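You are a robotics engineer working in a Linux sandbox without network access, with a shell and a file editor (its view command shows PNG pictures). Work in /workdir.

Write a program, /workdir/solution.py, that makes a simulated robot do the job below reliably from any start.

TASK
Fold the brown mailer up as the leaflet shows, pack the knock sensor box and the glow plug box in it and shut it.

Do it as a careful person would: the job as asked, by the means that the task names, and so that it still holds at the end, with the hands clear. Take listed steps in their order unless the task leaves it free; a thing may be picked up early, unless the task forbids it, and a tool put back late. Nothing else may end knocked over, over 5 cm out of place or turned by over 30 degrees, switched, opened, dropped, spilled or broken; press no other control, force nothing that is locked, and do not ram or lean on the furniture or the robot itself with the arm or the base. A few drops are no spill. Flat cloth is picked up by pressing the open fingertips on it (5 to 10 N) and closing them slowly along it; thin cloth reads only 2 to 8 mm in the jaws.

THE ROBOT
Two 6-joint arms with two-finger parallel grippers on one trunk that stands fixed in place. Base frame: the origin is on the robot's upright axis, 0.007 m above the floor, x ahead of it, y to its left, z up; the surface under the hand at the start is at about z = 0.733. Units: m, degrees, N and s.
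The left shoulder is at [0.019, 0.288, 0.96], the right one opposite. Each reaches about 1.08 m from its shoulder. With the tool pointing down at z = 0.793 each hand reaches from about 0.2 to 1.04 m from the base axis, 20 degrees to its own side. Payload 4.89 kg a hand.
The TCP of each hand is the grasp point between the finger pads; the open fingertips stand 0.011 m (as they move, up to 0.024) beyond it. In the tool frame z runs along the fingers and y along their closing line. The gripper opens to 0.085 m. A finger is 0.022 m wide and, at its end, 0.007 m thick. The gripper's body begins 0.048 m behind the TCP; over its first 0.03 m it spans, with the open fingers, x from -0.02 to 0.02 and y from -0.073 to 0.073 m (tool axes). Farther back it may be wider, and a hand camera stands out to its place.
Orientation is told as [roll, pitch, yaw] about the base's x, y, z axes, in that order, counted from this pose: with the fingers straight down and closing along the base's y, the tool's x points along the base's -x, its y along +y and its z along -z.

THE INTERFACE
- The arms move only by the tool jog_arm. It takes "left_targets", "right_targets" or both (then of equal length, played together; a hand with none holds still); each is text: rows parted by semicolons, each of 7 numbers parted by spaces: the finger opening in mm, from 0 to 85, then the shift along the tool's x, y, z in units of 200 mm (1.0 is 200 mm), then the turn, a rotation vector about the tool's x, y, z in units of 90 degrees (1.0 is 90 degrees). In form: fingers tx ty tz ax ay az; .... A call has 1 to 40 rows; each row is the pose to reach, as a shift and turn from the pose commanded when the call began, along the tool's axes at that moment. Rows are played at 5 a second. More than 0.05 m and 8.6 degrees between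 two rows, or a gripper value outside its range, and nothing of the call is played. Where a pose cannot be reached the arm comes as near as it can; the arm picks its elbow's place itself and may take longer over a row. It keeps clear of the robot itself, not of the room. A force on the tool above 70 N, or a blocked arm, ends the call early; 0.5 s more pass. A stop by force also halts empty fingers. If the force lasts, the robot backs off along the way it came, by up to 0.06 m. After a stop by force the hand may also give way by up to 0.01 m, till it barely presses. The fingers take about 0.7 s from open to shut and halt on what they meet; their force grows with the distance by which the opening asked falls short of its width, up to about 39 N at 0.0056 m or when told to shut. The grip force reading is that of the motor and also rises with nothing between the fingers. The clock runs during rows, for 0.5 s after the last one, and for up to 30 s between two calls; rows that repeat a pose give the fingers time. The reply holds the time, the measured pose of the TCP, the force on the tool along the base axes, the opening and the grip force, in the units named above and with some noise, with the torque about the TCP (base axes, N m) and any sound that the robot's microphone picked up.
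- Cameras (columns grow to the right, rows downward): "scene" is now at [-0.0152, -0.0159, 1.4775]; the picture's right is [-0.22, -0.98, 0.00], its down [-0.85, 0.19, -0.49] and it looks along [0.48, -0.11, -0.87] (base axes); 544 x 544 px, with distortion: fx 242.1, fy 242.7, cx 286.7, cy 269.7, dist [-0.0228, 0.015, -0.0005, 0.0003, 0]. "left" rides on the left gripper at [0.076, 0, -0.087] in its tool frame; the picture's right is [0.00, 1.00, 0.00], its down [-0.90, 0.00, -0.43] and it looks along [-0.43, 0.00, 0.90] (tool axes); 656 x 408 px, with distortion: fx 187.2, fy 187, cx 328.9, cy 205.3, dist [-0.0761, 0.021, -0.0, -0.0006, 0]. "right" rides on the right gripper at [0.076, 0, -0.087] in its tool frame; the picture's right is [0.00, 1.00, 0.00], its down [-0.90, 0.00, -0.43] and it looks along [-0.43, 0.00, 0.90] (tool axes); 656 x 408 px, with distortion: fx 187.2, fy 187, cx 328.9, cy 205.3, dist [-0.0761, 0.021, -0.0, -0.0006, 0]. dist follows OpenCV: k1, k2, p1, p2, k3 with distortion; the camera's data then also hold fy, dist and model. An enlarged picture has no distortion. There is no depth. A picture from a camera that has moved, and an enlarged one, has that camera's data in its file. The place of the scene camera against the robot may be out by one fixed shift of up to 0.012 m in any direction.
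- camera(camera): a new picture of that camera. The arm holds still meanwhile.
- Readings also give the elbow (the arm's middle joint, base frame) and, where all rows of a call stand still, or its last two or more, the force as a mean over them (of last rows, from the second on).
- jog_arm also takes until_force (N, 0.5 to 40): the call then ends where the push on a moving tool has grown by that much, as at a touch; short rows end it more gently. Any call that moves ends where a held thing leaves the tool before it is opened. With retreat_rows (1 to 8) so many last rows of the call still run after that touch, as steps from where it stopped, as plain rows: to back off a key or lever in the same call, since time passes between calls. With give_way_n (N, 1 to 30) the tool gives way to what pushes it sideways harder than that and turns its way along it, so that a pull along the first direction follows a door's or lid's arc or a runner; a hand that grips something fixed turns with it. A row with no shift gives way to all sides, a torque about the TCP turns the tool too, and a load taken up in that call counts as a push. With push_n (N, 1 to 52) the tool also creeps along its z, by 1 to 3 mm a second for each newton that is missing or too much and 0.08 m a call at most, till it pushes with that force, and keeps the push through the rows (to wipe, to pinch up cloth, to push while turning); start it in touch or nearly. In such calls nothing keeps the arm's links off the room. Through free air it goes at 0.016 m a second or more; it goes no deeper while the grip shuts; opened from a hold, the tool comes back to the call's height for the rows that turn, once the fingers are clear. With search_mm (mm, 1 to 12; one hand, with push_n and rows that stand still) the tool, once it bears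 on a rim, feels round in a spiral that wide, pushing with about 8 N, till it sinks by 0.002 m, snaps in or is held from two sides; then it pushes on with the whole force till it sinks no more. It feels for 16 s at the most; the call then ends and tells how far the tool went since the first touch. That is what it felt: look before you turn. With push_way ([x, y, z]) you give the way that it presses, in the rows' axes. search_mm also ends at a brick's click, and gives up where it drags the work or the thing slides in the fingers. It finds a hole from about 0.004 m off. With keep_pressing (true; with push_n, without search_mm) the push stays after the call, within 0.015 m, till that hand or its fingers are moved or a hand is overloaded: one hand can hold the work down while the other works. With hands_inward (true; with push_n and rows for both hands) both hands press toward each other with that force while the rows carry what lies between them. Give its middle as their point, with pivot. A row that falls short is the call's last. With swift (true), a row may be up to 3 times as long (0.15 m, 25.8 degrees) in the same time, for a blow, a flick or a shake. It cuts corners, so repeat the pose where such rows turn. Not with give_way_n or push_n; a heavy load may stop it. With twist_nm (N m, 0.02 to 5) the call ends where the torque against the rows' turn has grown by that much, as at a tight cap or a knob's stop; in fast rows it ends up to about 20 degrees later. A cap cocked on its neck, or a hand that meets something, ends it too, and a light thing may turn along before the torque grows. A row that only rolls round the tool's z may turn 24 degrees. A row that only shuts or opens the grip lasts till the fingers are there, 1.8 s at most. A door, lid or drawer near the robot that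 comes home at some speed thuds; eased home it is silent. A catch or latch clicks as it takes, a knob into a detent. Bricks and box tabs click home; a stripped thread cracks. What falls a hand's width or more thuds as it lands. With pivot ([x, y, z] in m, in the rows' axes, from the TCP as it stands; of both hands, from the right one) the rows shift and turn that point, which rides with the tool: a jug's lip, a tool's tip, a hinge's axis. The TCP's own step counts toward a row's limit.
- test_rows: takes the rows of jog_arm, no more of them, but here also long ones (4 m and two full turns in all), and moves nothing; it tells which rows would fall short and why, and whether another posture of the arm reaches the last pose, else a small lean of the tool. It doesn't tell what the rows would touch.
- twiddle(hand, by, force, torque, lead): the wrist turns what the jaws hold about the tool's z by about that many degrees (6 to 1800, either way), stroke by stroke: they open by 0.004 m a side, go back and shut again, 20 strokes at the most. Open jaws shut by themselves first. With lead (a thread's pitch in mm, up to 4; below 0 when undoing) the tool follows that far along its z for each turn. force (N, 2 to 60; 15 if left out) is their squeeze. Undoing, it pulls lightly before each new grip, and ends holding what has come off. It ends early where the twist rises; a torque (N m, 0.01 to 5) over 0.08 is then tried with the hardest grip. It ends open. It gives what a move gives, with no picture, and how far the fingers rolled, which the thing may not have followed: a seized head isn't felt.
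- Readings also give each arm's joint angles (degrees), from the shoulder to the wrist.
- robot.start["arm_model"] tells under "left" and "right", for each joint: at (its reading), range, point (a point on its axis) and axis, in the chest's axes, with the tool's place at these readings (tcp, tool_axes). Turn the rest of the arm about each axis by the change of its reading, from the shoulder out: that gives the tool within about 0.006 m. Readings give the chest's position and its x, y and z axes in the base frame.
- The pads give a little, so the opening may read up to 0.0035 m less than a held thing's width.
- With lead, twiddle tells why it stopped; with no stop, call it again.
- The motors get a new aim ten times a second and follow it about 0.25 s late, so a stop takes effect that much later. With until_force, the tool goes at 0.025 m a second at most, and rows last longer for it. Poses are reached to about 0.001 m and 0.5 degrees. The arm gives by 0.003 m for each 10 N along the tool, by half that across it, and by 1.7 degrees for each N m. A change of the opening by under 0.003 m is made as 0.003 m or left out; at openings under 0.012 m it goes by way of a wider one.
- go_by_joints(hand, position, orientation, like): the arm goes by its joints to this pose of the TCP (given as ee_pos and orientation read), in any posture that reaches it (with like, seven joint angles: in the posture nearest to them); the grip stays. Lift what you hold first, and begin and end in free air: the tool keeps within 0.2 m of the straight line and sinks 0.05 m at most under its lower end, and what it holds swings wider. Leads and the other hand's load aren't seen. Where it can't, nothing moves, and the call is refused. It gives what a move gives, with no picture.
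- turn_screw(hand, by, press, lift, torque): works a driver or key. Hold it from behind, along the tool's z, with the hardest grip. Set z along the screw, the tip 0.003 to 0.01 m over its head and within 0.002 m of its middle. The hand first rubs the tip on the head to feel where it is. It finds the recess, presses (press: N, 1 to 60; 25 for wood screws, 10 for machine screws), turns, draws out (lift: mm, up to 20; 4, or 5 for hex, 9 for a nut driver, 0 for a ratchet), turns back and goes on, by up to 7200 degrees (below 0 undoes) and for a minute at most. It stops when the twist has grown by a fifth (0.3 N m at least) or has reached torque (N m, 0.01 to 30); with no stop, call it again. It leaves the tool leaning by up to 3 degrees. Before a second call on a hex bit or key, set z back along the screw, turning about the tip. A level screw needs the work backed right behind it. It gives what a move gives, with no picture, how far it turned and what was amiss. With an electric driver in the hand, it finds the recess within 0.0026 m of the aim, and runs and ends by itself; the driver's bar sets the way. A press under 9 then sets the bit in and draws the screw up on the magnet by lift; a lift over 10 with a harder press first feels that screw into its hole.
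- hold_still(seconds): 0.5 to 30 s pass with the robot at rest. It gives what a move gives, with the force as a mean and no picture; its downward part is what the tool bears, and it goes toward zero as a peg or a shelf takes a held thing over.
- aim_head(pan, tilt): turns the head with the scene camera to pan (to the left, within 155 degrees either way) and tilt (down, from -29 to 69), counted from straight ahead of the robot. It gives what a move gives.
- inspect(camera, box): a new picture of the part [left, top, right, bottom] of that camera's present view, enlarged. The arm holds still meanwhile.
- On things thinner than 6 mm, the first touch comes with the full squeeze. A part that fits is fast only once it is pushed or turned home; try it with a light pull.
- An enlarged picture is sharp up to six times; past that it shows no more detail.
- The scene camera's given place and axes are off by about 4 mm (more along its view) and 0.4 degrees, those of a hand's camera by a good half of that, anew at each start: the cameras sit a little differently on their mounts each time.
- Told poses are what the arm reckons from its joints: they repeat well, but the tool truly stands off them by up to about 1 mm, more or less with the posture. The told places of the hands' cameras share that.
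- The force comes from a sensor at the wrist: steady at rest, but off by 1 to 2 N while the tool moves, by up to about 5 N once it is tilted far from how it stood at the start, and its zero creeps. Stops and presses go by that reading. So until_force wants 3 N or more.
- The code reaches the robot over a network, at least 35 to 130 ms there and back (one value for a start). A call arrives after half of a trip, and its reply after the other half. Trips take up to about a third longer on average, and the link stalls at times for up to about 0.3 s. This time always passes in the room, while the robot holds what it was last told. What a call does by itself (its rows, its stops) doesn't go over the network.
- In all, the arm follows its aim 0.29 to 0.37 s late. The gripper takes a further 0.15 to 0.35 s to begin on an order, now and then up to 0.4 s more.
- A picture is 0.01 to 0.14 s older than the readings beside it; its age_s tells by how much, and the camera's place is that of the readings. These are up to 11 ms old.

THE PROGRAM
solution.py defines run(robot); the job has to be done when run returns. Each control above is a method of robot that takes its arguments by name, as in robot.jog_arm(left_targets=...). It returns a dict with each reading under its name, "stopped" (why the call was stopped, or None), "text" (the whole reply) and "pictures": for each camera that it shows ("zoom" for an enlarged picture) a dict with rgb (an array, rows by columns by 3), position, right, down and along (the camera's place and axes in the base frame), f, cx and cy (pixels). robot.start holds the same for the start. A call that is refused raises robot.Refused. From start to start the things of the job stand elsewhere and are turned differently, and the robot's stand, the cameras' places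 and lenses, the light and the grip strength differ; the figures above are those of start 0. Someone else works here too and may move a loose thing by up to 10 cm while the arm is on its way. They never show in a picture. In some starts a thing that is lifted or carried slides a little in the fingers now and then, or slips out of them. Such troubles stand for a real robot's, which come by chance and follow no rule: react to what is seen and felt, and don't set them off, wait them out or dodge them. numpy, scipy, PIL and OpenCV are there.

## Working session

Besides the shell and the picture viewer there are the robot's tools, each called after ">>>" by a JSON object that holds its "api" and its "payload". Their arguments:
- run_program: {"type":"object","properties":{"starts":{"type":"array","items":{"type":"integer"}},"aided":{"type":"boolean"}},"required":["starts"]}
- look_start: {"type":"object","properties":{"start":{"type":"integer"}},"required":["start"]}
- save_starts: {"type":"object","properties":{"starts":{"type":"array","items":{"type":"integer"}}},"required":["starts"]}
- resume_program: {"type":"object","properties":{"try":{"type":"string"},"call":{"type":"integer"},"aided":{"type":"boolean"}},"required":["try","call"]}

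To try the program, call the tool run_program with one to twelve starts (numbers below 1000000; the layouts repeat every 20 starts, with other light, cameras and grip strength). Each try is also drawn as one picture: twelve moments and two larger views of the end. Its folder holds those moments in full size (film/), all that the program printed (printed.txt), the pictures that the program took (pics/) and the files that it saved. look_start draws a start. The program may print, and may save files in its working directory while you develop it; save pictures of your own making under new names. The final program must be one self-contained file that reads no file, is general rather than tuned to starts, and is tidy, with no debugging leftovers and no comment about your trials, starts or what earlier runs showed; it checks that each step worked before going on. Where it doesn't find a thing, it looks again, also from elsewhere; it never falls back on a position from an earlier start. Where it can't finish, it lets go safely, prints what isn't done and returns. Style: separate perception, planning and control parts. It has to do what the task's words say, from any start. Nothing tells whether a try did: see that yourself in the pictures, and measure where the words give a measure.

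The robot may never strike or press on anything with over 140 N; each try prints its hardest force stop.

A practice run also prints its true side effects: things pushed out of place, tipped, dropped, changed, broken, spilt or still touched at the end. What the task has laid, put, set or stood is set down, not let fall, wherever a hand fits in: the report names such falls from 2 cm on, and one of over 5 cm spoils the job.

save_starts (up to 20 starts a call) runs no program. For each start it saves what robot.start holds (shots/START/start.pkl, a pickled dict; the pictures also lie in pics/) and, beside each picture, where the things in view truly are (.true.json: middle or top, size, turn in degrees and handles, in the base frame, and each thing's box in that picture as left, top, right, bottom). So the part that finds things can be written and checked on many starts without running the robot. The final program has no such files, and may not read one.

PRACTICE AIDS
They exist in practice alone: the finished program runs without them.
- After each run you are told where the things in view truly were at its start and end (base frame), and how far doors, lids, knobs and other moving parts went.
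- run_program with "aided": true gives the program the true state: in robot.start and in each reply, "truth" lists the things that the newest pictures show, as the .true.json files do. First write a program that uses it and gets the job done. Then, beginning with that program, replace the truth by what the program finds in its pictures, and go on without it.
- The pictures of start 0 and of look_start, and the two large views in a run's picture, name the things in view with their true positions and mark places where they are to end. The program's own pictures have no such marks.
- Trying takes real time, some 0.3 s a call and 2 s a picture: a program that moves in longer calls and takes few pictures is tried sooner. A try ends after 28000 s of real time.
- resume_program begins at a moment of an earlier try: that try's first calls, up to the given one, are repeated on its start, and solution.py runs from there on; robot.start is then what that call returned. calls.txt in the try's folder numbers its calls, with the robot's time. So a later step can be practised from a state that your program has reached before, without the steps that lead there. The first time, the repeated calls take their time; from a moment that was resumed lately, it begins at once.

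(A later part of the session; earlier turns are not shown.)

>>> {"api": "run_program", "payload": {"starts": [55,56,58,59,49,21,67,48], "aided": true}}

```text
start 55: the program ran to its end; ended at 751 s after 374 calls; force stops 0; side effects: none; picture: runs/052_start55/film.png
truly, at the start (base frame, m): brown mailer middle [0.433, 0.093, 0.743], turned -95.0 degrees; knock sensor box middle [0.4, -0.235, 0.751], turned -47.0 degrees; brown mailer inside top [0.437, 0.093, 0.745], turned -95.0 degrees; glow plug box middle [0.413, 0.357, 0.752], turned 33.0 degrees; lift table pump lever middle [0.509, 0.711, 1.018], turned to -0.0 degrees (shut 0.0, open 28.0); brown mailer left inner wall middle [0.45, 0.282, 0.743], turned to 0.0 degrees (shut 90.0, open 0.0); brown mailer left wall top middle [0.447, 0.248, 0.743], turned to 0.0 degrees (shut 90.0, open 0.0); brown mailer right back ear middle [0.509, -0.024, 0.743], turned to 0.0 degrees (shut 90.0, open 0.0); brown mailer right inner wall middle [0.416, -0.095, 0.743], turned to 0.0 degrees (shut 90.0, open 0.0); brown mailer left outer wall middle [0.444, 0.213, 0.743], turned to -0.0 degrees (shut 90.0, open 0.0); brown mailer right lid wing middle [0.598, -0.022, 0.743], turned to 0.0 degrees (shut 90.0, open 0.0); brown mailer left back ear middle [0.529, 0.195, 0.743], turned to 0.0 degrees (shut 90.0, open 0.0); brown mailer right wall top middle [0.419, -0.061, 0.743], turned to 0.0 degrees (shut 90.0, open 0.0); brown mailer right outer wall middle [0.422, -0.026, 0.743], turned to -0.0 degrees (shut 90.0, open 0.0); brown mailer left lid wing middle [0.616, 0.177, 0.743], turned to 0.0 degrees (shut 90.0, open 0.0); brown mailer left front ear middle [0.356, 0.211, 0.743],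 turned to -0.0 degrees (shut 90.0, open 0.0)
truly, at the end (base frame, m): brown mailer middle [0.479, 0.04, 0.743], turned -90.0 degrees; brown mailer inside top [0.483, 0.04, 0.745], turned -90.0 degrees; glow plug box middle [0.455, 0.04, 0.755], turned -90.0 degrees; caliper pad middle [0.407, -0.44, 0.789], turned -89.0 degrees; caliper pad middle [0.471, -0.439, 0.789], turned 91.0 degrees; lift table pump lever middle [0.509, 0.711, 1.018], turned to -0.0 degrees (shut 0.0, open 28.0); pad holder middle [0.439, -0.44, 0.754], turned -89.0 degrees; brown mailer left wall top middle [0.479, 0.125, 0.806], turned to 90.8 degrees (shut 90.0, open 0.0); brown mailer left outer wall middle [0.479, 0.129, 0.775], turned to 89.6 degrees (shut 90.0, open 0.0); brown mailer left front ear middle [0.447, 0.126, 0.774], turned to 89.5 degrees (shut 90.0, open 0.0); brown mailer left inner wall middle [0.479, 0.122, 0.775], turned to 88.5 degrees (shut 90.0, open 0.0); brown mailer left lid wing middle [0.48, 0.113, 0.781], turned to 101.7 degrees (shut 90.0, open 0.0); brown mailer left back ear middle [0.51, 0.125, 0.773], turned to 89.5 degrees (shut 90.0, open 0.0); leaflet middle [0.797, -0.405, 0.875], turned -89.0 degrees; brown mailer right wall top middle [0.478, -0.045, 0.806], turned to 93.2 degrees (shut 90.0, open 0.0)
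truly, parts that move: lift table pump lever turns from 0 (shut) to 28 (open) degrees: -0 at the start, -0 to -0 on the way, -0 at the end; brown mailer left inner wall turns from 90 (shut) to 0 (open) degrees: 0 at the start, 0 to 134.5 on the way, 88.5 at the end; brown mailer left wall top turns from 90 (shut) to 0 (open) degrees: 0 at the start, -3.2 to 92.2 on the way, 90.8 at the end; brown mailer right back ear turns from 90 (shut) to 0 (open) degrees: 0 at the start, -78.8 to 147.4 on the way, 89.5 at the end; brown mailer right inner wall turns from 90 (shut) to 0 (open) degrees: 0 at the start, 0 to 136.5 on the way, 86.2 at the end; brown mailer left outer wall turns from 90 (shut) to 0 (open) degrees: -0 at the start, -0 to 90.4 on the way, 89.6 at the end; brown mailer right lid wing turns from 90 (shut) to 0 (open) degrees: 0 at the start, -1.7 to 171.6 on the way, 101.2 at the end; brown mailer left back ear turns from 90 (shut) to 0 (open) degrees: 0 at the start, -78.8 to 146.9 on the way, 89.5 at the end
The mailer is folded, packed and shut.

start 56: the program ran to its end; ended at 786 s after 360 calls; force stops 0; side effects: none; picture: runs/052_start56/film.png
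truly, at the start (base frame, m): brown mailer middle [0.551, 0.053, 0.744], turned -124.0 degrees; knock sensor box middle [0.495, -0.313, 0.751], turned 77.0 degrees; brown mailer inside top [0.555, 0.05, 0.745], turned -124.0 degrees; glow plug box middle [0.778, 0.305, 0.753], turned -28.0 degrees; brown mailer right lid wing middle [0.639, -0.129, 0.744], turned to 0.0 degrees (shut 90.0, open 0.0); caliper pad middle [0.596, -0.46, 0.79], turned 86.0 degrees; caliper pad middle [0.532, -0.456, 0.79], turned -94.0 degrees; brown mailer right back ear middle [0.561, -0.087, 0.744], turned to 0.0 degrees (shut 90.0, open 0.0); pad holder middle [0.564, -0.458, 0.754], turned -94.0 degrees; brown mailer left inner wall middle [0.658, 0.209, 0.744], turned to 0.0 degrees (shut 90.0, open 0.0); brown mailer left front ear middle [0.542, 0.192, 0.744], turned to -0.0 degrees (shut 90.0, open 0.0); brown mailer left wall top middle [0.639, 0.18, 0.744], turned to 0.0 degrees (shut 90.0, open 0.0); brown mailer right inner wall middle [0.445, -0.104, 0.744], turned to 0.0 degrees (shut 90.0, open 0.0); brown mailer right wall top middle [0.464, -0.075, 0.744], turned to 0.0 degrees (shut 90.0, open 0.0); lift table pump lever middle [0.721, 0.684, 1.018], turned to -0.0 degrees (shut 0.0, open 28.0); brown mailer left outer wall middle [0.619, 0.152, 0.744], turned to -0.0 degrees (shut 90.0, open 0.0)
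truly, at the end (base frame, m): brown mailer middle [0.499, 0.022, 0.744], turned -89.0 degrees; knock sensor box middle [0.516, 0.021, 0.754], turned 91.0 degrees; brown mailer inside top [0.503, 0.023, 0.745], turned -89.0 degrees; glow plug box middle [0.475, 0.02, 0.756], turned -90.0 degrees; caliper pad middle [0.532, -0.456, 0.79], turned -94.0 degrees; caliper pad middle [0.596, -0.46, 0.79], turned 86.0 degrees; pad holder middle [0.564, -0.458, 0.754], turned -94.0 degrees; brown mailer left wall top middle [0.497, 0.108, 0.807], turned to 88.9 degrees (shut 90.0, open 0.0); lift table pump lever middle [0.721, 0.684, 1.018], turned to -0.0 degrees (shut 0.0, open 28.0); brown mailer left front ear middle [0.466, 0.107, 0.774], turned to 89.5 degrees (shut 90.0, open 0.0); brown mailer left outer wall middle [0.497, 0.111, 0.775], turned to 89.6 degrees (shut 90.0, open 0.0); brown mailer left inner wall middle [0.498, 0.104, 0.776], turned to 90.4 degrees (shut 90.0, open 0.0); brown mailer left lid wing middle [0.499, 0.095, 0.782], turned to 101.5 degrees (shut 90.0, open 0.0); brown mailer left back ear middle [0.528, 0.108, 0.773], turned to 89.5 degrees (shut 90.0, open 0.0); brown mailer right wall top middle [0.501, -0.063, 0.807], turned to 89.7 degrees (shut 90.0, open 0.0)
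truly, parts that move: brown mailer right lid wing turns from 90 (shut) to 0 (open) degrees: 0 at the start, -1.9 to 172 on the way, 101.7 at the end; brown mailer right back ear turns from 90 (shut) to 0 (open) degrees: 0 at the start, -78.8 to 148.9 on the way, 89.5 at the end; brown mailer left inner wall turns from 90 (shut) to 0 (open) degrees: 0 at the start, 0 to 135.6 on the way, 90.4 at the end; brown mailer left front ear turns from 90 (shut) to 0 (open) degrees: -0 at the start, -78.9 to 149.6 on the way, 89.5 at the end; brown mailer left wall top turns from 90 (shut) to 0 (open) degrees: 0 at the start, -2.8 to 90.2 on the way, 88.9 at the end; brown mailer right inner wall turns from 90 (shut) to 0 (open) degrees: 0 at the start, 0 to 136.9 on the way, 89.6 at the end; brown mailer right wall top turns from 90 (shut) to 0 (open) degrees: 0 at the start, -2.8 to 90.8 on the way, 89.7 at the end; lift table pump lever turns from 0 (shut) to 28 (open) degrees: -0 at the start, -0 to -0 on the way, -0 at the end
The mailer is folded, packed and shut.

start 58: the program ran to its end; ended at 198 s after 135 calls; force stops 3, the hardest at 70 N; side effects: none; picture: runs/052_start58/film.png
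truly, at the start (base frame, m): brown mailer middle [0.431, 0.011, 0.736], turned -76.0 degrees; knock sensor box middle [0.681, -0.292, 0.743], turned -141.0 degrees; brown mailer inside top [0.435, 0.012, 0.737], turned -76.0 degrees; glow plug box middle [0.626, 0.28, 0.745], turned -102.0 degrees; brown mailer right inner wall middle [0.476, -0.173, 0.736], turned to 0.0 degrees (shut 90.0, open 0.0); brown mailer right wall top middle [0.468, -0.14, 0.736], turned to 0.0 degrees (shut 90.0, open 0.0); caliper pad middle [0.562, -0.481, 0.782], turned 96.0 degrees; brown mailer right back ear middle [0.541, -0.075, 0.736], turned to 0.0 degrees (shut 90.0, open 0.0); leaflet middle [0.816, 0.147, 0.867], turned -81.0 degrees; brown mailer right outer wall middle [0.46, -0.106, 0.736], turned to -0.0 degrees (shut 90.0, open 0.0); caliper pad middle [0.498, -0.488, 0.782], turned -84.0 degrees; lift table pump lever middle [0.487, 0.668, 1.011], turned to -0.0 degrees (shut 0.0, open 28.0); pad holder middle [0.53, -0.484, 0.746], turned -84.0 degrees; brown mailer right lid wing middle [0.625, -0.045, 0.736], turned to 0.0 degrees (shut 90.0, open 0.0); brown mailer right front ear middle [0.373, -0.117, 0.736], turned to -0.0 degrees (shut 90.0, open 0.0); brown mailer left lid wing middle [0.577, 0.15, 0.736], turned to 0.0 degrees (shut 90.0, open 0.0)
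truly, at the end (base frame, m): brown mailer middle [0.407, -0.002, 0.736], turned -88.0 degrees; knock sensor box middle [0.681, -0.292, 0.743], turned -141.0 degrees; brown mailer inside top [0.411, -0.001, 0.737], turned -88.0 degrees; glow plug box middle [0.626, 0.28, 0.745], turned -102.0 degrees; lift table pump lever middle [0.487, 0.668, 1.011], turned to -0.0 degrees (shut 0.0, open 28.0); caliper pad middle [0.498, -0.488, 0.782], turned -84.0 degrees; caliper pad middle [0.562, -0.481, 0.782], turned 96.0 degrees; pad holder middle [0.53, -0.484, 0.746], turned -84.0 degrees; brown mailer right inner wall middle [0.412, -0.191, 0.736], turned to 0.0 degrees (shut 90.0, open 0.0); brown mailer left inner wall middle [0.402, 0.187, 0.736], turned to 0.1 degrees (shut 90.0, open 0.0); brown mailer right wall top middle [0.411, -0.156, 0.736], turned to -0.1 degrees (shut 90.0, open 0.0); brown mailer left wall top middle [0.403, 0.153, 0.736], turned to -0.1 degrees (shut 90.0, open 0.0); lift table release valve middle [0.602, 0.719, 0.829], turned to -0.0 degrees (shut 0.0, open 90.0); brown mailer right outer wall middle [0.41, -0.122, 0.736], turned to 0.0 degrees (shut 90.0, open 0.0); brown mailer left outer wall middle [0.404, 0.118, 0.736], turned to 0.0 degrees (shut 90.0, open 0.0)
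truly, parts that move: brown mailer right inner wall turns from 90 (shut) to 0 (open) degrees: 0 at the start, 0 to 0.2 on the way, 0 at the end; brown mailer right wall top turns from 90 (shut) to 0 (open) degrees: 0 at the start, -0.2 to 0 on the way, -0.1 at the end; brown mailer right back ear turns from 90 (shut) to 0 (open) degrees: 0 at the start, 0 to 0 on the way, 0 at the end; brown mailer right outer wall turns from 90 (shut) to 0 (open) degrees: -0 at the start, -0 to 0.1 on the way, 0 at the end; lift table pump lever turns from 0 (shut) to 28 (open) degrees: -0 at the start, -0 to -0 on the way, -0 at the end; brown mailer right lid wing turns from 90 (shut) to 0 (open) degrees: 0 at the start, 0 to 0 on the way, 0 at the end; brown mailer right front ear turns from 90 (shut) to 0 (open) degrees: -0 at the start, -0 to -0 on the way, 0 at the end; brown mailer left lid wing turns from 90 (shut) to 0 (open) degrees: 0 at the start, 0 to 0 on the way, 0 at the end
Trying to lift the front wall: stopped in row 7 (left hand): the force on the tool passed its limit at 70 N (the readings are from after the stop); the commanded pose is now the measured one.
Trying to lift the front wall: stopped in row 3 (left hand): the force on the tool passed its limit at 70 N (the readings are from after the stop); the commanded pose is now the measured one.
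Trying to lift the front wall: stopped in row 10 (left hand): the force on the tool passed its limit at 70 N (the readings are from after the stop); the commanded pose is now the measured one.
Stopped: 5 tries to lift the front wall failed. Not done: lift the front wall; fold the front wall up; lift the tuck; lift the back wall; fold the back wall up; make room for the sides; fold the right front ear in; fold the right back ear in; fold the left front ear in; fold the left back ear in; lift the left inner wall; lift the left outer wall; roll the left inner wall over; lift the right inner wall; lift the right outer wall; roll the right inner wall over; pack the knock sensor box; pack the glow plug box; fold the right wing in; fold the left wing in; fold the tuck; shut the lid.

start 59: the program ran to its end; ended at 742 s after 357 calls; force stops 0; side effects: none; picture: runs/052_start59/film.png
truly, at the start (base frame, m): brown mailer middle [0.486, -0.04, 0.738], turned -61.0 degrees; knock sensor box middle [0.708, -0.259, 0.746], turned -178.0 degrees; brown mailer inside top [0.489, -0.038, 0.74], turned -61.0 degrees; glow plug box middle [0.597, 0.23, 0.747], turned 164.0 degrees; lift table pump lever middle [0.552, 0.592, 1.013], turned to -0.0 degrees (shut 0.0, open 28.0); leaflet middle [0.906, -0.505, 0.87], turned -86.0 degrees; brown mailer left lid wing middle [0.589, 0.133, 0.738], turned to 0.0 degrees (shut 90.0, open 0.0); caliper pad middle [0.583, -0.559, 0.784], turned 94.0 degrees; brown mailer tuck flap middle [0.71, 0.086, 0.738], turned to -0.0 degrees (shut 90.0, open 0.0); lift table release valve middle [0.668, 0.638, 0.832], turned to -0.0 degrees (shut 0.0, open 90.0); caliper pad middle [0.519, -0.563, 0.784],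 turned -86.0 degrees; pad holder middle [0.551, -0.561, 0.749], turned -86.0 degrees; brown mailer lid middle [0.638, 0.046, 0.738], turned to -0.0 degrees (shut 90.0, open 0.0); brown mailer left back ear middle [0.507, 0.098, 0.738], turned to 0.0 degrees (shut 90.0, open 0.0); brown mailer right inner wall middle [0.578, -0.205, 0.738], turned to 0.0 degrees (shut 90.0, open 0.0); leaflet middle [0.87, 0.008, 0.87], turned -81.0 degrees
truly, at the end (base frame, m): brown mailer middle [0.498, -0.081, 0.738], turned -90.0 degrees; knock sensor box middle [0.512, -0.085, 0.749], turned -89.0 degrees; brown mailer inside top [0.502, -0.081, 0.74], turned -90.0 degrees; glow plug box middle [0.475, -0.083, 0.75], turned 91.0 degrees; lift table pump lever middle [0.552, 0.592, 1.013], turned to -0.0 degrees (shut 0.0, open 28.0); caliper pad middle [0.519, -0.563, 0.784], turned -86.0 degrees; brown mailer right wall top middle [0.498, -0.167, 0.801], turned to 91.7 degrees (shut 90.0, open 0.0); caliper pad middle [0.583, -0.559, 0.784], turned 94.0 degrees; pad holder middle [0.551, -0.561, 0.749], turned -86.0 degrees; brown mailer right outer wall middle [0.498, -0.17, 0.77], turned to 89.6 degrees (shut 90.0, open 0.0); brown mailer right inner wall middle [0.498, -0.163, 0.77], turned to 87.7 degrees (shut 90.0, open 0.0); brown mailer right lid wing middle [0.499, -0.154, 0.777], turned to 101.3 degrees (shut 90.0, open 0.0); brown mailer right back ear middle [0.529, -0.166, 0.768], turned to 89.5 degrees (shut 90.0, open 0.0); lift table release valve middle [0.668, 0.638, 0.832], turned to -0.0 degrees (shut 0.0, open 90.0); brown mailer lid middle [0.498, -0.081, 0.799], turned to 91.0 degrees (shut 90.0, open 0.0); brown mailer front wall middle [0.441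, -0.082, 0.77], turned to 89.2 degrees (shut 90.0, open 0.0)
truly, parts that move: lift table pump lever turns from 0 (shut) to 28 (open) degrees: -0 at the start, -0 to -0 on the way, -0 at the end; brown mailer left lid wing turns from 90 (shut) to 0 (open) degrees: 0 at the start, -0.5 to 172 on the way, 101.6 at the end; brown mailer tuck flap turns from 90 (shut) to 0 (open) degrees: -0 at the start, -0 to 106.9 on the way, 88.6 at the end; lift table release valve turns from 0 (shut) to 90 (open) degrees: -0 at the start, -0 to -0 on the way, -0 at the end; brown mailer lid turns from 90 (shut) to 0 (open) degrees: -0 at the start, -76 to 91 on the way, 91 at the end; brown mailer left back ear turns from 90 (shut) to 0 (open) degrees: 0 at the start, -78.8 to 147.9 on the way, 89.5 at the end; brown mailer right inner wall turns from 90 (shut) to 0 (open) degrees: 0 at the start, 0 to 136.7 on the way, 87.7 at the end; brown mailer right front ear turns from 90 (shut) to 0 (open) degrees: -0 at the start, -78.9 to 147.6 on the way, 89.5 at the end
The mailer is folded, packed and shut.

start 49: the program ran to its end; ended at 765 s after 368 calls; force stops 0; side effects: none; picture: runs/052_start49/film.png
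truly, at the start (base frame, m): brown mailer middle [0.519, 0.032, 0.735], turned -81.0 degrees; knock sensor box middle [0.517, -0.268, 0.742], turned 13.0 degrees; brown mailer inside top [0.523, 0.033, 0.736], turned -81.0 degrees; glow plug box middle [0.469, 0.327, 0.744], turned 121.0 degrees; brown mailer left back ear middle [0.588, 0.154, 0.735], turned to 0.0 degrees (shut 90.0, open 0.0); brown mailer left lid wing middle [0.676, 0.158, 0.735], turned to 0.0 degrees (shut 90.0, open 0.0); brown mailer left inner wall middle [0.49, 0.219, 0.735], turned to 0.0 degrees (shut 90.0, open 0.0); brown mailer left wall top middle [0.495, 0.185, 0.735], turned to 0.0 degrees (shut 90.0, open 0.0); brown mailer left outer wall middle [0.5, 0.151, 0.735], turned to -0.0 degrees (shut 90.0, open 0.0); brown mailer lid middle [0.691, 0.058, 0.735], turned to -0.0 degrees (shut 90.0, open 0.0); brown mailer back wall middle [0.606, 0.045, 0.735], turned to -0.0 degrees (shut 90.0, open 0.0); brown mailer right inner wall middle [0.547, -0.155, 0.735], turned to 0.0 degrees (shut 90.0, open 0.0); brown mailer right wall top middle [0.542, -0.121, 0.735], turned to 0.0 degrees (shut 90.0, open 0.0); brown mailer tuck flap middle [0.773, 0.071, 0.735], turned to -0.0 degrees (shut 90.0, open 0.0); brown mailer right outer wall middle [0.537, -0.087, 0.735], turned to -0.0 degrees (shut 90.0, open 0.0); brown mailer left front ear middle [0.416, 0.127, 0.735], turned to -0.0 degrees (shut 90.0, open 0.0)
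truly, at the end (base frame, m): brown mailer middle [0.502, 0.039, 0.735], turned -87.0 degrees; knock sensor box middle [0.517, 0.038, 0.745], turned 93.0 degrees; brown mailer inside top [0.506, 0.04, 0.736], turned -87.0 degrees; glow plug box middle [0.478, 0.038, 0.747], turned 93.0 degrees; caliper pad middle [0.499, -0.449, 0.781], turned -92.0 degrees; caliper pad middle [0.563, -0.451, 0.781], turned 88.0 degrees; pad holder middle [0.531, -0.45, 0.745], turned -92.0 degrees; lift table pump lever middle [0.656, 0.696, 1.009], turned to -0.0 degrees (shut 0.0, open 28.0); brown mailer left wall top middle [0.498, 0.125, 0.798], turned to 91.3 degrees (shut 90.0, open 0.0); brown mailer left outer wall middle [0.498, 0.128, 0.766], turned to 89.6 degrees (shut 90.0, open 0.0); brown mailer left front ear middle [0.466, 0.123, 0.765], turned to 89.5 degrees (shut 90.0, open 0.0); brown mailer left inner wall middle [0.498, 0.121, 0.766], turned to 88.1 degrees (shut 90.0, open 0.0); brown mailer left lid wing middle [0.499, 0.112, 0.773], turned to 101.6 degrees (shut 90.0, open 0.0); brown mailer left back ear middle [0.529, 0.126, 0.764], turned to 89.5 degrees (shut 90.0, open 0.0)
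truly, parts that move: brown mailer left back ear turns from 90 (shut) to 0 (open) degrees: 0 at the start, -78.8 to 146.1 on the way, 89.5 at the end; brown mailer left lid wing turns from 90 (shut) to 0 (open) degrees: 0 at the start, -0.3 to 172 on the way, 101.6 at the end; brown mailer left inner wall turns from 90 (shut) to 0 (open) degrees: 0 at the start, 0 to 133.2 on the way, 88.1 at the end; brown mailer left wall top turns from 90 (shut) to 0 (open) degrees: 0 at the start, -2.9 to 93.9 on the way, 91.3 at the end; brown mailer left outer wall turns from 90 (shut) to 0 (open) degrees: -0 at the start, -0 to 90.4 on the way, 89.6 at the end; brown mailer lid turns from 90 (shut) to 0 (open) degrees: -0 at the start, -76.8 to 91.2 on the way, 91.2 at the end; brown mailer back wall turns from 90 (shut) to 0 (open) degrees: -0 at the start, -0 to 123.4 on the way, 91.2 at the end; brown mailer right inner wall turns from 90 (shut) to 0 (open) degrees: 0 at the start, 0 to 137.1 on the way, 88.4 at the end
The mailer is folded, packed and shut.

start 21: the program ran to its end; ended at 751 s after 357 calls; force stops 0; side effects: none; picture: runs/052_start21/film.png
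truly, at the start (base frame, m): brown mailer middle [0.396, 0.028, 0.738], turned -88.0 degrees; knock sensor box middle [0.561, -0.322, 0.746], turned -127.0 degrees; brown mailer inside top [0.4, 0.028, 0.74], turned -88.0 degrees; glow plug box middle [0.612, 0.285, 0.747], turned -60.0 degrees; leaflet middle [0.773, -0.489, 0.869], turned -97.0 degrees; lift table pump lever middle [0.633, 0.655, 1.013], turned to -0.0 degrees (shut 0.0, open 28.0); brown mailer left lid wing middle [0.567, 0.133, 0.738], turned to 0.0 degrees (shut 90.0, open 0.0); leaflet middle [0.832, 0.009, 0.869], turned -90.0 degrees; lift table release valve middle [0.756, 0.678, 0.832], turned to -0.0 degrees (shut 0.0, open 90.0); brown mailer right lid wing middle [0.573, -0.067, 0.738], turned to 0.0 degrees (shut 90.0, open 0.0); brown mailer left back ear middle [0.479, 0.14, 0.738], turned to 0.0 degrees (shut 90.0, open 0.0); caliper pad middle [0.445, -0.481, 0.784], turned 83.0 degrees; brown mailer left inner wall middle [0.39, 0.217, 0.738], turned to 0.0 degrees (shut 90.0, open 0.0); brown mailer left wall top middle [0.391, 0.182, 0.738], turned to 0.0 degrees (shut 90.0, open 0.0); brown mailer right back ear middle [0.486, -0.08, 0.738], turned to 0.0 degrees (shut 90.0, open 0.0); brown mailer tuck flap middle [0.653, 0.036, 0.738], turned to -0.0 degrees (shut 90.0, open 0.0)
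truly, at the end (base frame, m): brown mailer middle [0.454, 0.011, 0.738], turned -90.0 degrees; brown mailer inside top [0.458, 0.011, 0.74], turned -90.0 degrees; glow plug box middle [0.43, 0.012, 0.75], turned -89.0 degrees; caliper pad middle [0.445, -0.481, 0.784], turned 83.0 degrees; caliper pad middle [0.381, -0.473, 0.784], turned -97.0 degrees; lift table pump lever middle [0.633, 0.655, 1.013], turned to -0.0 degrees (shut 0.0, open 28.0); pad holder middle [0.413, -0.477, 0.749], turned -97.0 degrees; brown mailer left wall top middle [0.454, 0.096, 0.801], turned to 90.3 degrees (shut 90.0, open 0.0); brown mailer right wall top middle [0.454, -0.075, 0.801], turned to 90.1 degrees (shut 90.0, open 0.0); brown mailer left outer wall middle [0.454, 0.099, 0.77], turned to 89.6 degrees (shut 90.0, open 0.0); leaflet middle [0.773, -0.489, 0.869], turned -97.0 degrees; brown mailer left front ear middle [0.422, 0.096, 0.769], turned to 89.5 degrees (shut 90.0, open 0.0); brown mailer left inner wall middle [0.454, 0.092, 0.77], turned to 89.1 degrees (shut 90.0, open 0.0); brown mailer left back ear middle [0.485, 0.096, 0.768], turned to 89.5 degrees (shut 90.0, open 0.0); brown mailer left lid wing middle [0.455, 0.083, 0.776], turned to 101.7 degrees (shut 90.0, open 0.0); brown mailer right outer wall middle [0.454, -0.078, 0.77], turned to 89.6 degrees (shut 90.0, open 0.0)
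truly, parts that move: lift table pump lever turns from 0 (shut) to 28 (open) degrees: -0 at the start, -0 to -0 on the way, -0 at the end; brown mailer left lid wing turns from 90 (shut) to 0 (open) degrees: 0 at the start, 0 to 172 on the way, 101.7 at the end; lift table release valve turns from 0 (shut) to 90 (open) degrees: -0 at the start, -0 to -0 on the way, -0 at the end; brown mailer right lid wing turns from 90 (shut) to 0 (open) degrees: 0 at the start, -0.9 to 172 on the way, 101.6 at the end; brown mailer left back ear turns from 90 (shut) to 0 (open) degrees: 0 at the start, -78.8 to 147.1 on the way, 89.5 at the end; brown mailer left inner wall turns from 90 (shut) to 0 (open) degrees: 0 at the start, 0 to 135.6 on the way, 89.1 at the end; brown mailer left wall top turns from 90 (shut) to 0 (open) degrees: 0 at the start, -2.7 to 91.5 on the way, 90.3 at the end; brown mailer right back ear turns from 90 (shut) to 0 (open) degrees: 0 at the start, -78.8 to 149.4 on the way, 89.5 at the end
The mailer is folded, packed and shut.

start 67: the program ran to its end; ended at 183 s after 91 calls; force stops 0; side effects: none; picture: runs/052_start67/film.png
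truly, at the start (base frame, m): brown mailer middle [0.728, 0.071, 0.742], turned -37.0 degrees; knock sensor box middle [0.793, -0.299, 0.749], turned -10.0 degrees; brown mailer inside top [0.731, 0.074, 0.743], turned -37.0 degrees; glow plug box middle [0.61, 0.31, 0.751], turned -40.0 degrees; brown mailer left lid wing middle [0.753, 0.271, 0.742], turned to 0.0 degrees (shut 90.0, open 0.0); brown mailer left back ear middle [0.692, 0.207, 0.742], turned to 0.0 degrees (shut 90.0, open 0.0); lift table pump lever middle [0.764, 0.712, 1.017], turned to -0.0 degrees (shut 0.0, open 28.0); brown mailer tuck flap middle [0.883, 0.277, 0.742], turned to -0.0 degrees (shut 90.0, open 0.0); brown mailer lid middle [0.833, 0.211, 0.742], turned to -0.0 degrees (shut 90.0, open 0.0); brown mailer left inner wall middle [0.577, 0.185, 0.742], turned to 0.0 degrees (shut 90.0, open 0.0); brown mailer left wall top middle [0.604, 0.164, 0.742], turned to 0.0 degrees (shut 90.0, open 0.0); brown mailer left outer wall middle [0.632, 0.143, 0.742], turned to -0.0 degrees (shut 90.0, open 0.0); brown mailer front wall middle [0.676, 0.001, 0.742], turned to 0.0 degrees (shut 90.0, open 0.0); brown mailer back wall middle [0.781, 0.142, 0.742], turned to -0.0 degrees (shut 90.0, open 0.0); brown mailer left front ear middle [0.588, 0.068, 0.742], turned to -0.0 degrees (shut 90.0, open 0.0); brown mailer right front ear middle [0.764, -0.064, 0.742], turned to -0.0 degrees (shut 90.0, open 0.0)
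truly, at the end (base frame, m): brown mailer middle [0.621, 0.151, 0.742], turned -80.0 degrees; knock sensor box middle [0.793, -0.299, 0.749], turned -10.0 degrees; brown mailer inside top [0.625, 0.152, 0.744], turned -80.0 degrees; glow plug box middle [0.746, 0.39, 0.751], turned 6.0 degrees; brown mailer left inner wall middle [0.588, 0.337, 0.742], turned to -0.0 degrees (shut 90.0, open 0.0); brown mailer left front ear middle [0.517, 0.244, 0.742], turned to 0.0 degrees (shut 90.0, open 0.0); brown mailer left wall top middle [0.594, 0.303, 0.742], turned to 0.0 degrees (shut 90.0, open 0.0); brown mailer left outer wall middle [0.6, 0.269, 0.742], turned to 0.1 degrees (shut 90.0, open 0.0); brown mailer front wall middle [0.535, 0.135, 0.742], turned to 0.0 degrees (shut 90.0, open 0.0); brown mailer left back ear middle [0.687, 0.275, 0.742], turned to 0.1 degrees (shut 90.0, open 0.0)
truly, parts that move: brown mailer left lid wing turns from 90 (shut) to 0 (open) degrees: 0 at the start, 0 to 0 on the way, 0 at the end; brown mailer left back ear turns from 90 (shut) to 0 (open) degrees: 0 at the start, 0 to 0.1 on the way, 0.1 at the end; lift table pump lever turns from 0 (shut) to 28 (open) degrees: -0 at the start, -0 to -0 on the way, -0 at the end; brown mailer tuck flap turns from 90 (shut) to 0 (open) degrees: -0 at the start, -0 to -0 on the way, 0 at the end; brown mailer lid turns from 90 (shut) to 0 (open) degrees: -0 at the start, -0 to -0 on the way, -0 at the end; brown mailer left inner wall turns from 90 (shut) to 0 (open) degrees: 0 at the start, 0 to 0 on the way, -0 at the end; brown mailer left wall top turns from 90 (shut) to 0 (open) degrees: 0 at the start, 0 to 0 on the way, 0 at the end; brown mailer left outer wall turns from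 90 (shut) to 0 (open) degrees: -0 at the start, -0 to 0.1 on the way, 0.1 at the end
Stopped: 5 tries to lift the front wall failed. Not done: lift the front wall; fold the front wall up; lift the tuck; lift the back wall; fold the back wall up; make room for the sides; fold the right front ear in; fold the right back ear in; fold the left front ear in; fold the left back ear in; lift the left inner wall; lift the left outer wall; roll the left inner wall over; lift the right inner wall; lift the right outer wall; roll the right inner wall over; pack the knock sensor box; pack the glow plug box; fold the right wing in; fold the left wing in; fold the tuck; shut the lid.

start 48: the program ran to its end; ended at 778 s after 390 calls; force stops 0; side effects: none; picture: runs/052_start48/film.png
truly, at the start (base frame, m): brown mailer middle [0.509, -0.02, 0.744], turned -66.0 degrees; knock sensor box middle [0.393, -0.31, 0.752], turned 142.0 degrees; brown mailer inside top [0.513, -0.019, 0.746], turned -66.0 degrees; glow plug box middle [0.465, 0.264, 0.753], turned -14.0 degrees; brown mailer left lid wing middle [0.628, 0.142, 0.744], turned to 0.0 degrees (shut 90.0, open 0.0); lift table pump lever middle [0.647, 0.595, 1.019], turned to -0.0 degrees (shut 0.0, open 28.0); brown mailer left back ear middle [0.544, 0.115, 0.744], turned to 0.0 degrees (shut 90.0, open 0.0); brown mailer tuck flap middle [0.744, 0.084, 0.744], turned to -0.0 degrees (shut 90.0, open 0.0); brown mailer lid middle [0.668, 0.051, 0.744], turned to 0.0 degrees (shut 90.0, open 0.0); brown mailer right inner wall middle [0.586, -0.193, 0.744], turned to 0.0 degrees (shut 90.0, open 0.0); brown mailer left inner wall middle [0.432, 0.153, 0.744], turned to -0.0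 degrees (shut 90.0, open 0.0); brown mailer right wall top middle [0.572, -0.162, 0.744], turned to 0.0 degrees (shut 90.0, open 0.0); brown mailer left wall top middle [0.446, 0.121, 0.744], turned to -0.0 degrees (shut 90.0, open 0.0); brown mailer left outer wall middle [0.46, 0.089, 0.744], turned to -0.0 degrees (shut 90.0, open 0.0); brown mailer back wall middle [0.59, 0.016, 0.744], turned to 0.0 degrees (shut 90.0, open 0.0); brown mailer right outer wall middle [0.558, -0.13, 0.744], turned to -0.0 degrees (shut 90.0, open 0.0)
truly, at the end (base frame, m): brown mailer middle [0.493, -0.062, 0.744], turned -90.0 degrees; brown mailer inside top [0.497, -0.062, 0.746], turned -90.0 degrees; glow plug box middle [0.471, -0.06, 0.756], turned -91.0 degrees; lift table pump lever middle [0.647, 0.595, 1.019], turned to -0.0 degrees (shut 0.0, open 28.0); caliper pad middle [0.409, -0.536, 0.79], turned -96.0 degrees; caliper pad middle [0.473, -0.543, 0.79], turned 84.0 degrees; pad holder middle [0.441, -0.54, 0.755], turned -96.0 degrees; brown mailer right wall top middle [0.493, -0.148, 0.807], turned to 90.7 degrees (shut 90.0, open 0.0); brown mailer right front ear middle [0.461, -0.147, 0.775], turned to 89.5 degrees (shut 90.0, open 0.0); brown mailer right outer wall middle [0.493, -0.151, 0.776], turned to 89.6 degrees (shut 90.0, open 0.0); brown mailer right inner wall middle [0.493, -0.144, 0.776], turned to 88.7 degrees (shut 90.0, open 0.0); brown mailer right lid wing middle [0.494, -0.135, 0.782], turned to 101.6 degrees (shut 90.0, open 0.0); brown mailer right back ear middle [0.524, -0.148, 0.774], turned to 89.5 degrees (shut 90.0, open 0.0); brown mailer lid middle [0.494, -0.062, 0.805], turned to 91.2 degrees (shut 90.0, open 0.0)
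truly, parts that move: brown mailer left lid wing turns from 90 (shut) to 0 (open) degrees: 0 at the start, 0 to 172 on the way, 101.6 at the end; lift table pump lever turns from 0 (shut) to 28 (open) degrees: -0 at the start, -0 to -0 on the way, -0 at the end; brown mailer left back ear turns from 90 (shut) to 0 (open) degrees: 0 at the start, -78.8 to 148.5 on the way, 89.5 at the end; brown mailer tuck flap turns from 90 (shut) to 0 (open) degrees: -0 at the start, -0 to 107.9 on the way, 88.4 at the end; brown mailer lid turns from 90 (shut) to 0 (open) degrees: 0 at the start, -75.7 to 91.2 on the way, 91.2 at the end; brown mailer right inner wall turns from 90 (shut) to 0 (open) degrees: 0 at the start, 0 to 134.6 on the way, 88.7 at the end; brown mailer left inner wall turns from 90 (shut) to 0 (open) degrees: -0 at the start, -0 to 134.1 on the way, 87.9 at the end; brown mailer right wall top turns from 90 (shut) to 0 (open) degrees: 0 at the start, -2.9 to 91.8 on the way, 90.7 at the end
The mailer is folded, packed and shut.
```

```bash
cd /workdir && wc -l src/*.py && grep lift_edge runs/052_*/all.txt | head -80
```

```text
  206 src/a_geometry.py
  385 src/b_perception.py
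  294 src/c_planning.py
  129 src/d_arms.py
  539 src/e_job.py
 1553 total
runs/052_start21/all.txt:  lift_edge #31 R(30 -139 7.7)
runs/052_start21/all.txt:  lift_edge #32 R(30 -140 -1.1)F(1 -1 3)
runs/052_start21/all.txt:  lift_edge #33 R(29 -130 -1.1)F(1 -10 2)
runs/052_start21/all.txt:  lift_edge #34 R(28 -99 75.6) fw=42
runs/052_start21/all.txt:  lift_edge #51 L(-29 -14 3.5)F(-0 -5 46) R(1 305 6.5)
runs/052_start21/all.txt:  lift_edge #52 R(0 305 -0.9)F(3 -2 4)
runs/052_start21/all.txt:  lift_edge #53 R(-1 297 0.7)F(2 11 -0)
runs/052_start21/all.txt:  lift_edge #54 R(0 269 70.8) t=42
runs/052_start21/all.txt:  lift_edge #167 L(-240 -1 7.9) R(36 0 4.0)F(7 -1 48)
runs/052_start21/all.txt:  lift_edge #168 L(-240 -0 -0.5)F(0 -1 5)
runs/052_start21/all.txt:  lift_edge #169 L(-230 0 0.5)F(-6 1 0)
runs/052_start21/all.txt:  lift_edge #170 L(-205 0 78.2) liw=34
runs/052_start21/all.txt:  lift_edge #206 R(240 0 8.4)
runs/052_start21/all.txt:  lift_edge #207 R(240 0 -0.6)F(1 0 4)
runs/052_start21/all.txt:  lift_edge #208 R(230 1 0.1)F(9 1 0)
runs/052_start21/all.txt:  lift_edge #209 R(206 0 77.4) riw=27
runs/052_start48/all.txt:  lift_edge #71 R(30 -139 7.8)
runs/052_start48/all.txt:  lift_edge #72 R(28 -139 -0.9)F(1 -0 5)
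runs/052_start48/all.txt:  lift_edge #73 R(28 -131 -0.2)F(0 -13 2)
runs/052_start48/all.txt:  lift_edge #74 R(27 -98 76.3)
runs/052_start48/all.txt:  lift_edge #77 R(28 -139 8.0)
runs/052_start48/all.txt:  lift_edge #78 R(30 -140 -0.6)F(0 -2 5)
runs/052_start48/all.txt:  lift_edge #79 L(-13 40 7.0)F(1 6 44) R(30 -131 0.2)F(-0 -11 1)
runs/052_start48/all.txt:  lift_edge #80 R(28 -98 77.1) fw=4
runs/052_start48/all.txt:  lift_edge #83 R(29 -139 7.9)
runs/052_start48/all.txt:  lift_edge #84 R(29 -139 -0.6)F(1 -1 6)
runs/052_start48/all.txt:  lift_edge #85 R(28 -130 -0.8)F(-1 -12 1)
runs/052_start48/all.txt:  lift_edge #86 L(-13 40 7.3)F(-1 6 44) R(29 -98 76.7) fw=43 x=430
runs/052_start48/all.txt:  lift_edge #103 R(2 307 7.7)
runs/052_start48/all.txt:  lift_edge #104 R(1 306 -0.6)F(1 -1 5)
runs/052_start48/all.txt:  lift_edge #105 R(-0 296 0.1)F(-1 10 -0)
runs/052_start48/all.txt:  lift_edge #106 R(-0 270 70.3) t=5
runs/052_start48/all.txt:  lift_edge #109 R(0 306 8.3)
runs/052_start48/all.txt:  lift_edge #110 R(0 305 -0.8)F(1 -1 7)
runs/052_start48/all.txt:  lift_edge #111 R(-0 296 0.2)F(-0 9 1)
runs/052_start48/all.txt:  lift_edge #112 R(0 270 70.6) t=42
runs/052_start48/all.txt:  lift_edge #207 L(-240 2 8.8)
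runs/052_start48/all.txt:  lift_edge #208 L(-240 1 -0.5)F(-1 -1 5)
runs/052_start48/all.txt:  lift_edge #209 L(-230 2 0.1)F(-8 -1 0)
runs/052_start48/all.txt:  lift_edge #210 L(-206 2 77.4) liw=34
runs/052_start48/all.txt:  lift_edge #243 R(242 -1 8.2)
runs/052_start48/all.txt:  lift_edge #244 R(242 -1 -0.5)F(-0 -2 4)
runs/052_start48/all.txt:  lift_edge #245 R(230 0 -0.0)
runs/052_start48/all.txt:  lift_edge #246 R(206 -0 77.6) riw=33
runs/052_start49/all.txt:  lift_edge #56 L(-14 39 7.8)F(-3 5 43) R(29 -140 10.2)
runs/052_start49/all.txt:  lift_edge #57 R(30 -139 -0.0)F(1 -0 5)
runs/052_start49/all.txt:  lift_edge #58 R(30 -131 0.6)F(0 -12 2)
runs/052_start49/all.txt:  lift_edge #59 R(28 -99 77.7) fw=2
runs/052_start49/all.txt:  lift_edge #62 R(29 -140 10.4)
runs/052_start49/all.txt:  lift_edge #63 R(30 -139 0.1)F(1 0 6)
runs/052_start49/all.txt:  lift_edge #64 R(29 -130 0.1)F(-1 -12 0)
runs/052_start49/all.txt:  lift_edge #65 L(-14 39 7.8)F(-3 7 42) R(29 -99 77.2) fw=42
runs/052_start49/all.txt:  lift_edge #82 R(-2 305 8.5)
runs/052_start49/all.txt:  lift_edge #83 R(-3 305 0.2)F(-0 1 3)
runs/052_start49/all.txt:  lift_edge #84 R(-3 297 0.3)F(-1 13 2)
runs/052_start49/all.txt:  lift_edge #85 L(-30 -14 3.8)F(-1 -9 46) R(-3 270 69.0) t=43
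runs/052_start49/all.txt:  lift_edge #168 L(-241 -1 9.1)
runs/052_start49/all.txt:  lift_edge #169 L(-241 -1 0.4)F(0 0 3)
runs/052_start49/all.txt:  lift_edge #170 L(-231 -1 0.3)F(-5 -0 2)
runs/052_start49/all.txt:  lift_edge #171 L(-207 -1 78.1) liw=36
runs/052_start49/all.txt:  lift_edge #215 R(239 2 9.8)
runs/052_start49/all.txt:  lift_edge #216 R(239 2 0.1)F(0 -0 3)
runs/052_start49/all.txt:  lift_edge #217 R(230 1 0.1)F(12 -2 0)
runs/052_start49/all.txt:  lift_edge #218 R(206 2 77.5) riw=36
runs/052_start55/all.txt:  lift_edge #56 R(30 -140 9.0)
runs/052_start55/all.txt:  lift_edge #57 R(31 -140 -0.4)F(0 -0 6)
runs/052_start55/all.txt:  lift_edge #58 R(30 -130 0.6)F(-2 -8 1)
runs/052_start55/all.txt:  lift_edge #59 R(30 -98 77.6) fw=42
runs/052_start55/all.txt:  lift_edge #76 R(-3 304 8.9)
runs/052_start55/all.txt:  lift_edge #77 R(-1 304 -0.4)F(0 -3 8)
runs/052_start55/all.txt:  lift_edge #78 R(-1 297 0.7)F(-2 15 0)
runs/052_start55/all.txt:  lift_edge #79 R(-1 270 70.9) t=43
runs/052_start55/all.txt:  lift_edge #187 L(-239 -2 7.6)
runs/052_start55/all.txt:  lift_edge #188 L(-240 -2 -0.8)F(-0 -1 4)
runs/052_start55/all.txt:  lift_edge #189 L(-230 -2 -0.0)F(-5 -1 1)
runs/052_start55/all.txt:  lift_edge #190 L(-206 -2 77.9) liw=34
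runs/052_start55/all.txt:  lift_edge #221 R(239 -0 7.6)
runs/052_start55/all.txt:  lift_edge #222 R(239 -1 -0.2)F(0 -2 6)
runs/052_start55/all.txt:  lift_edge #223 R(230 0 0.6)F(10 2 0)
runs/052_start55/all.txt:  lift_edge #224 L(-36 -1 4.2)F(-4 -0 43) R(205 1 77.9) riw=34
```

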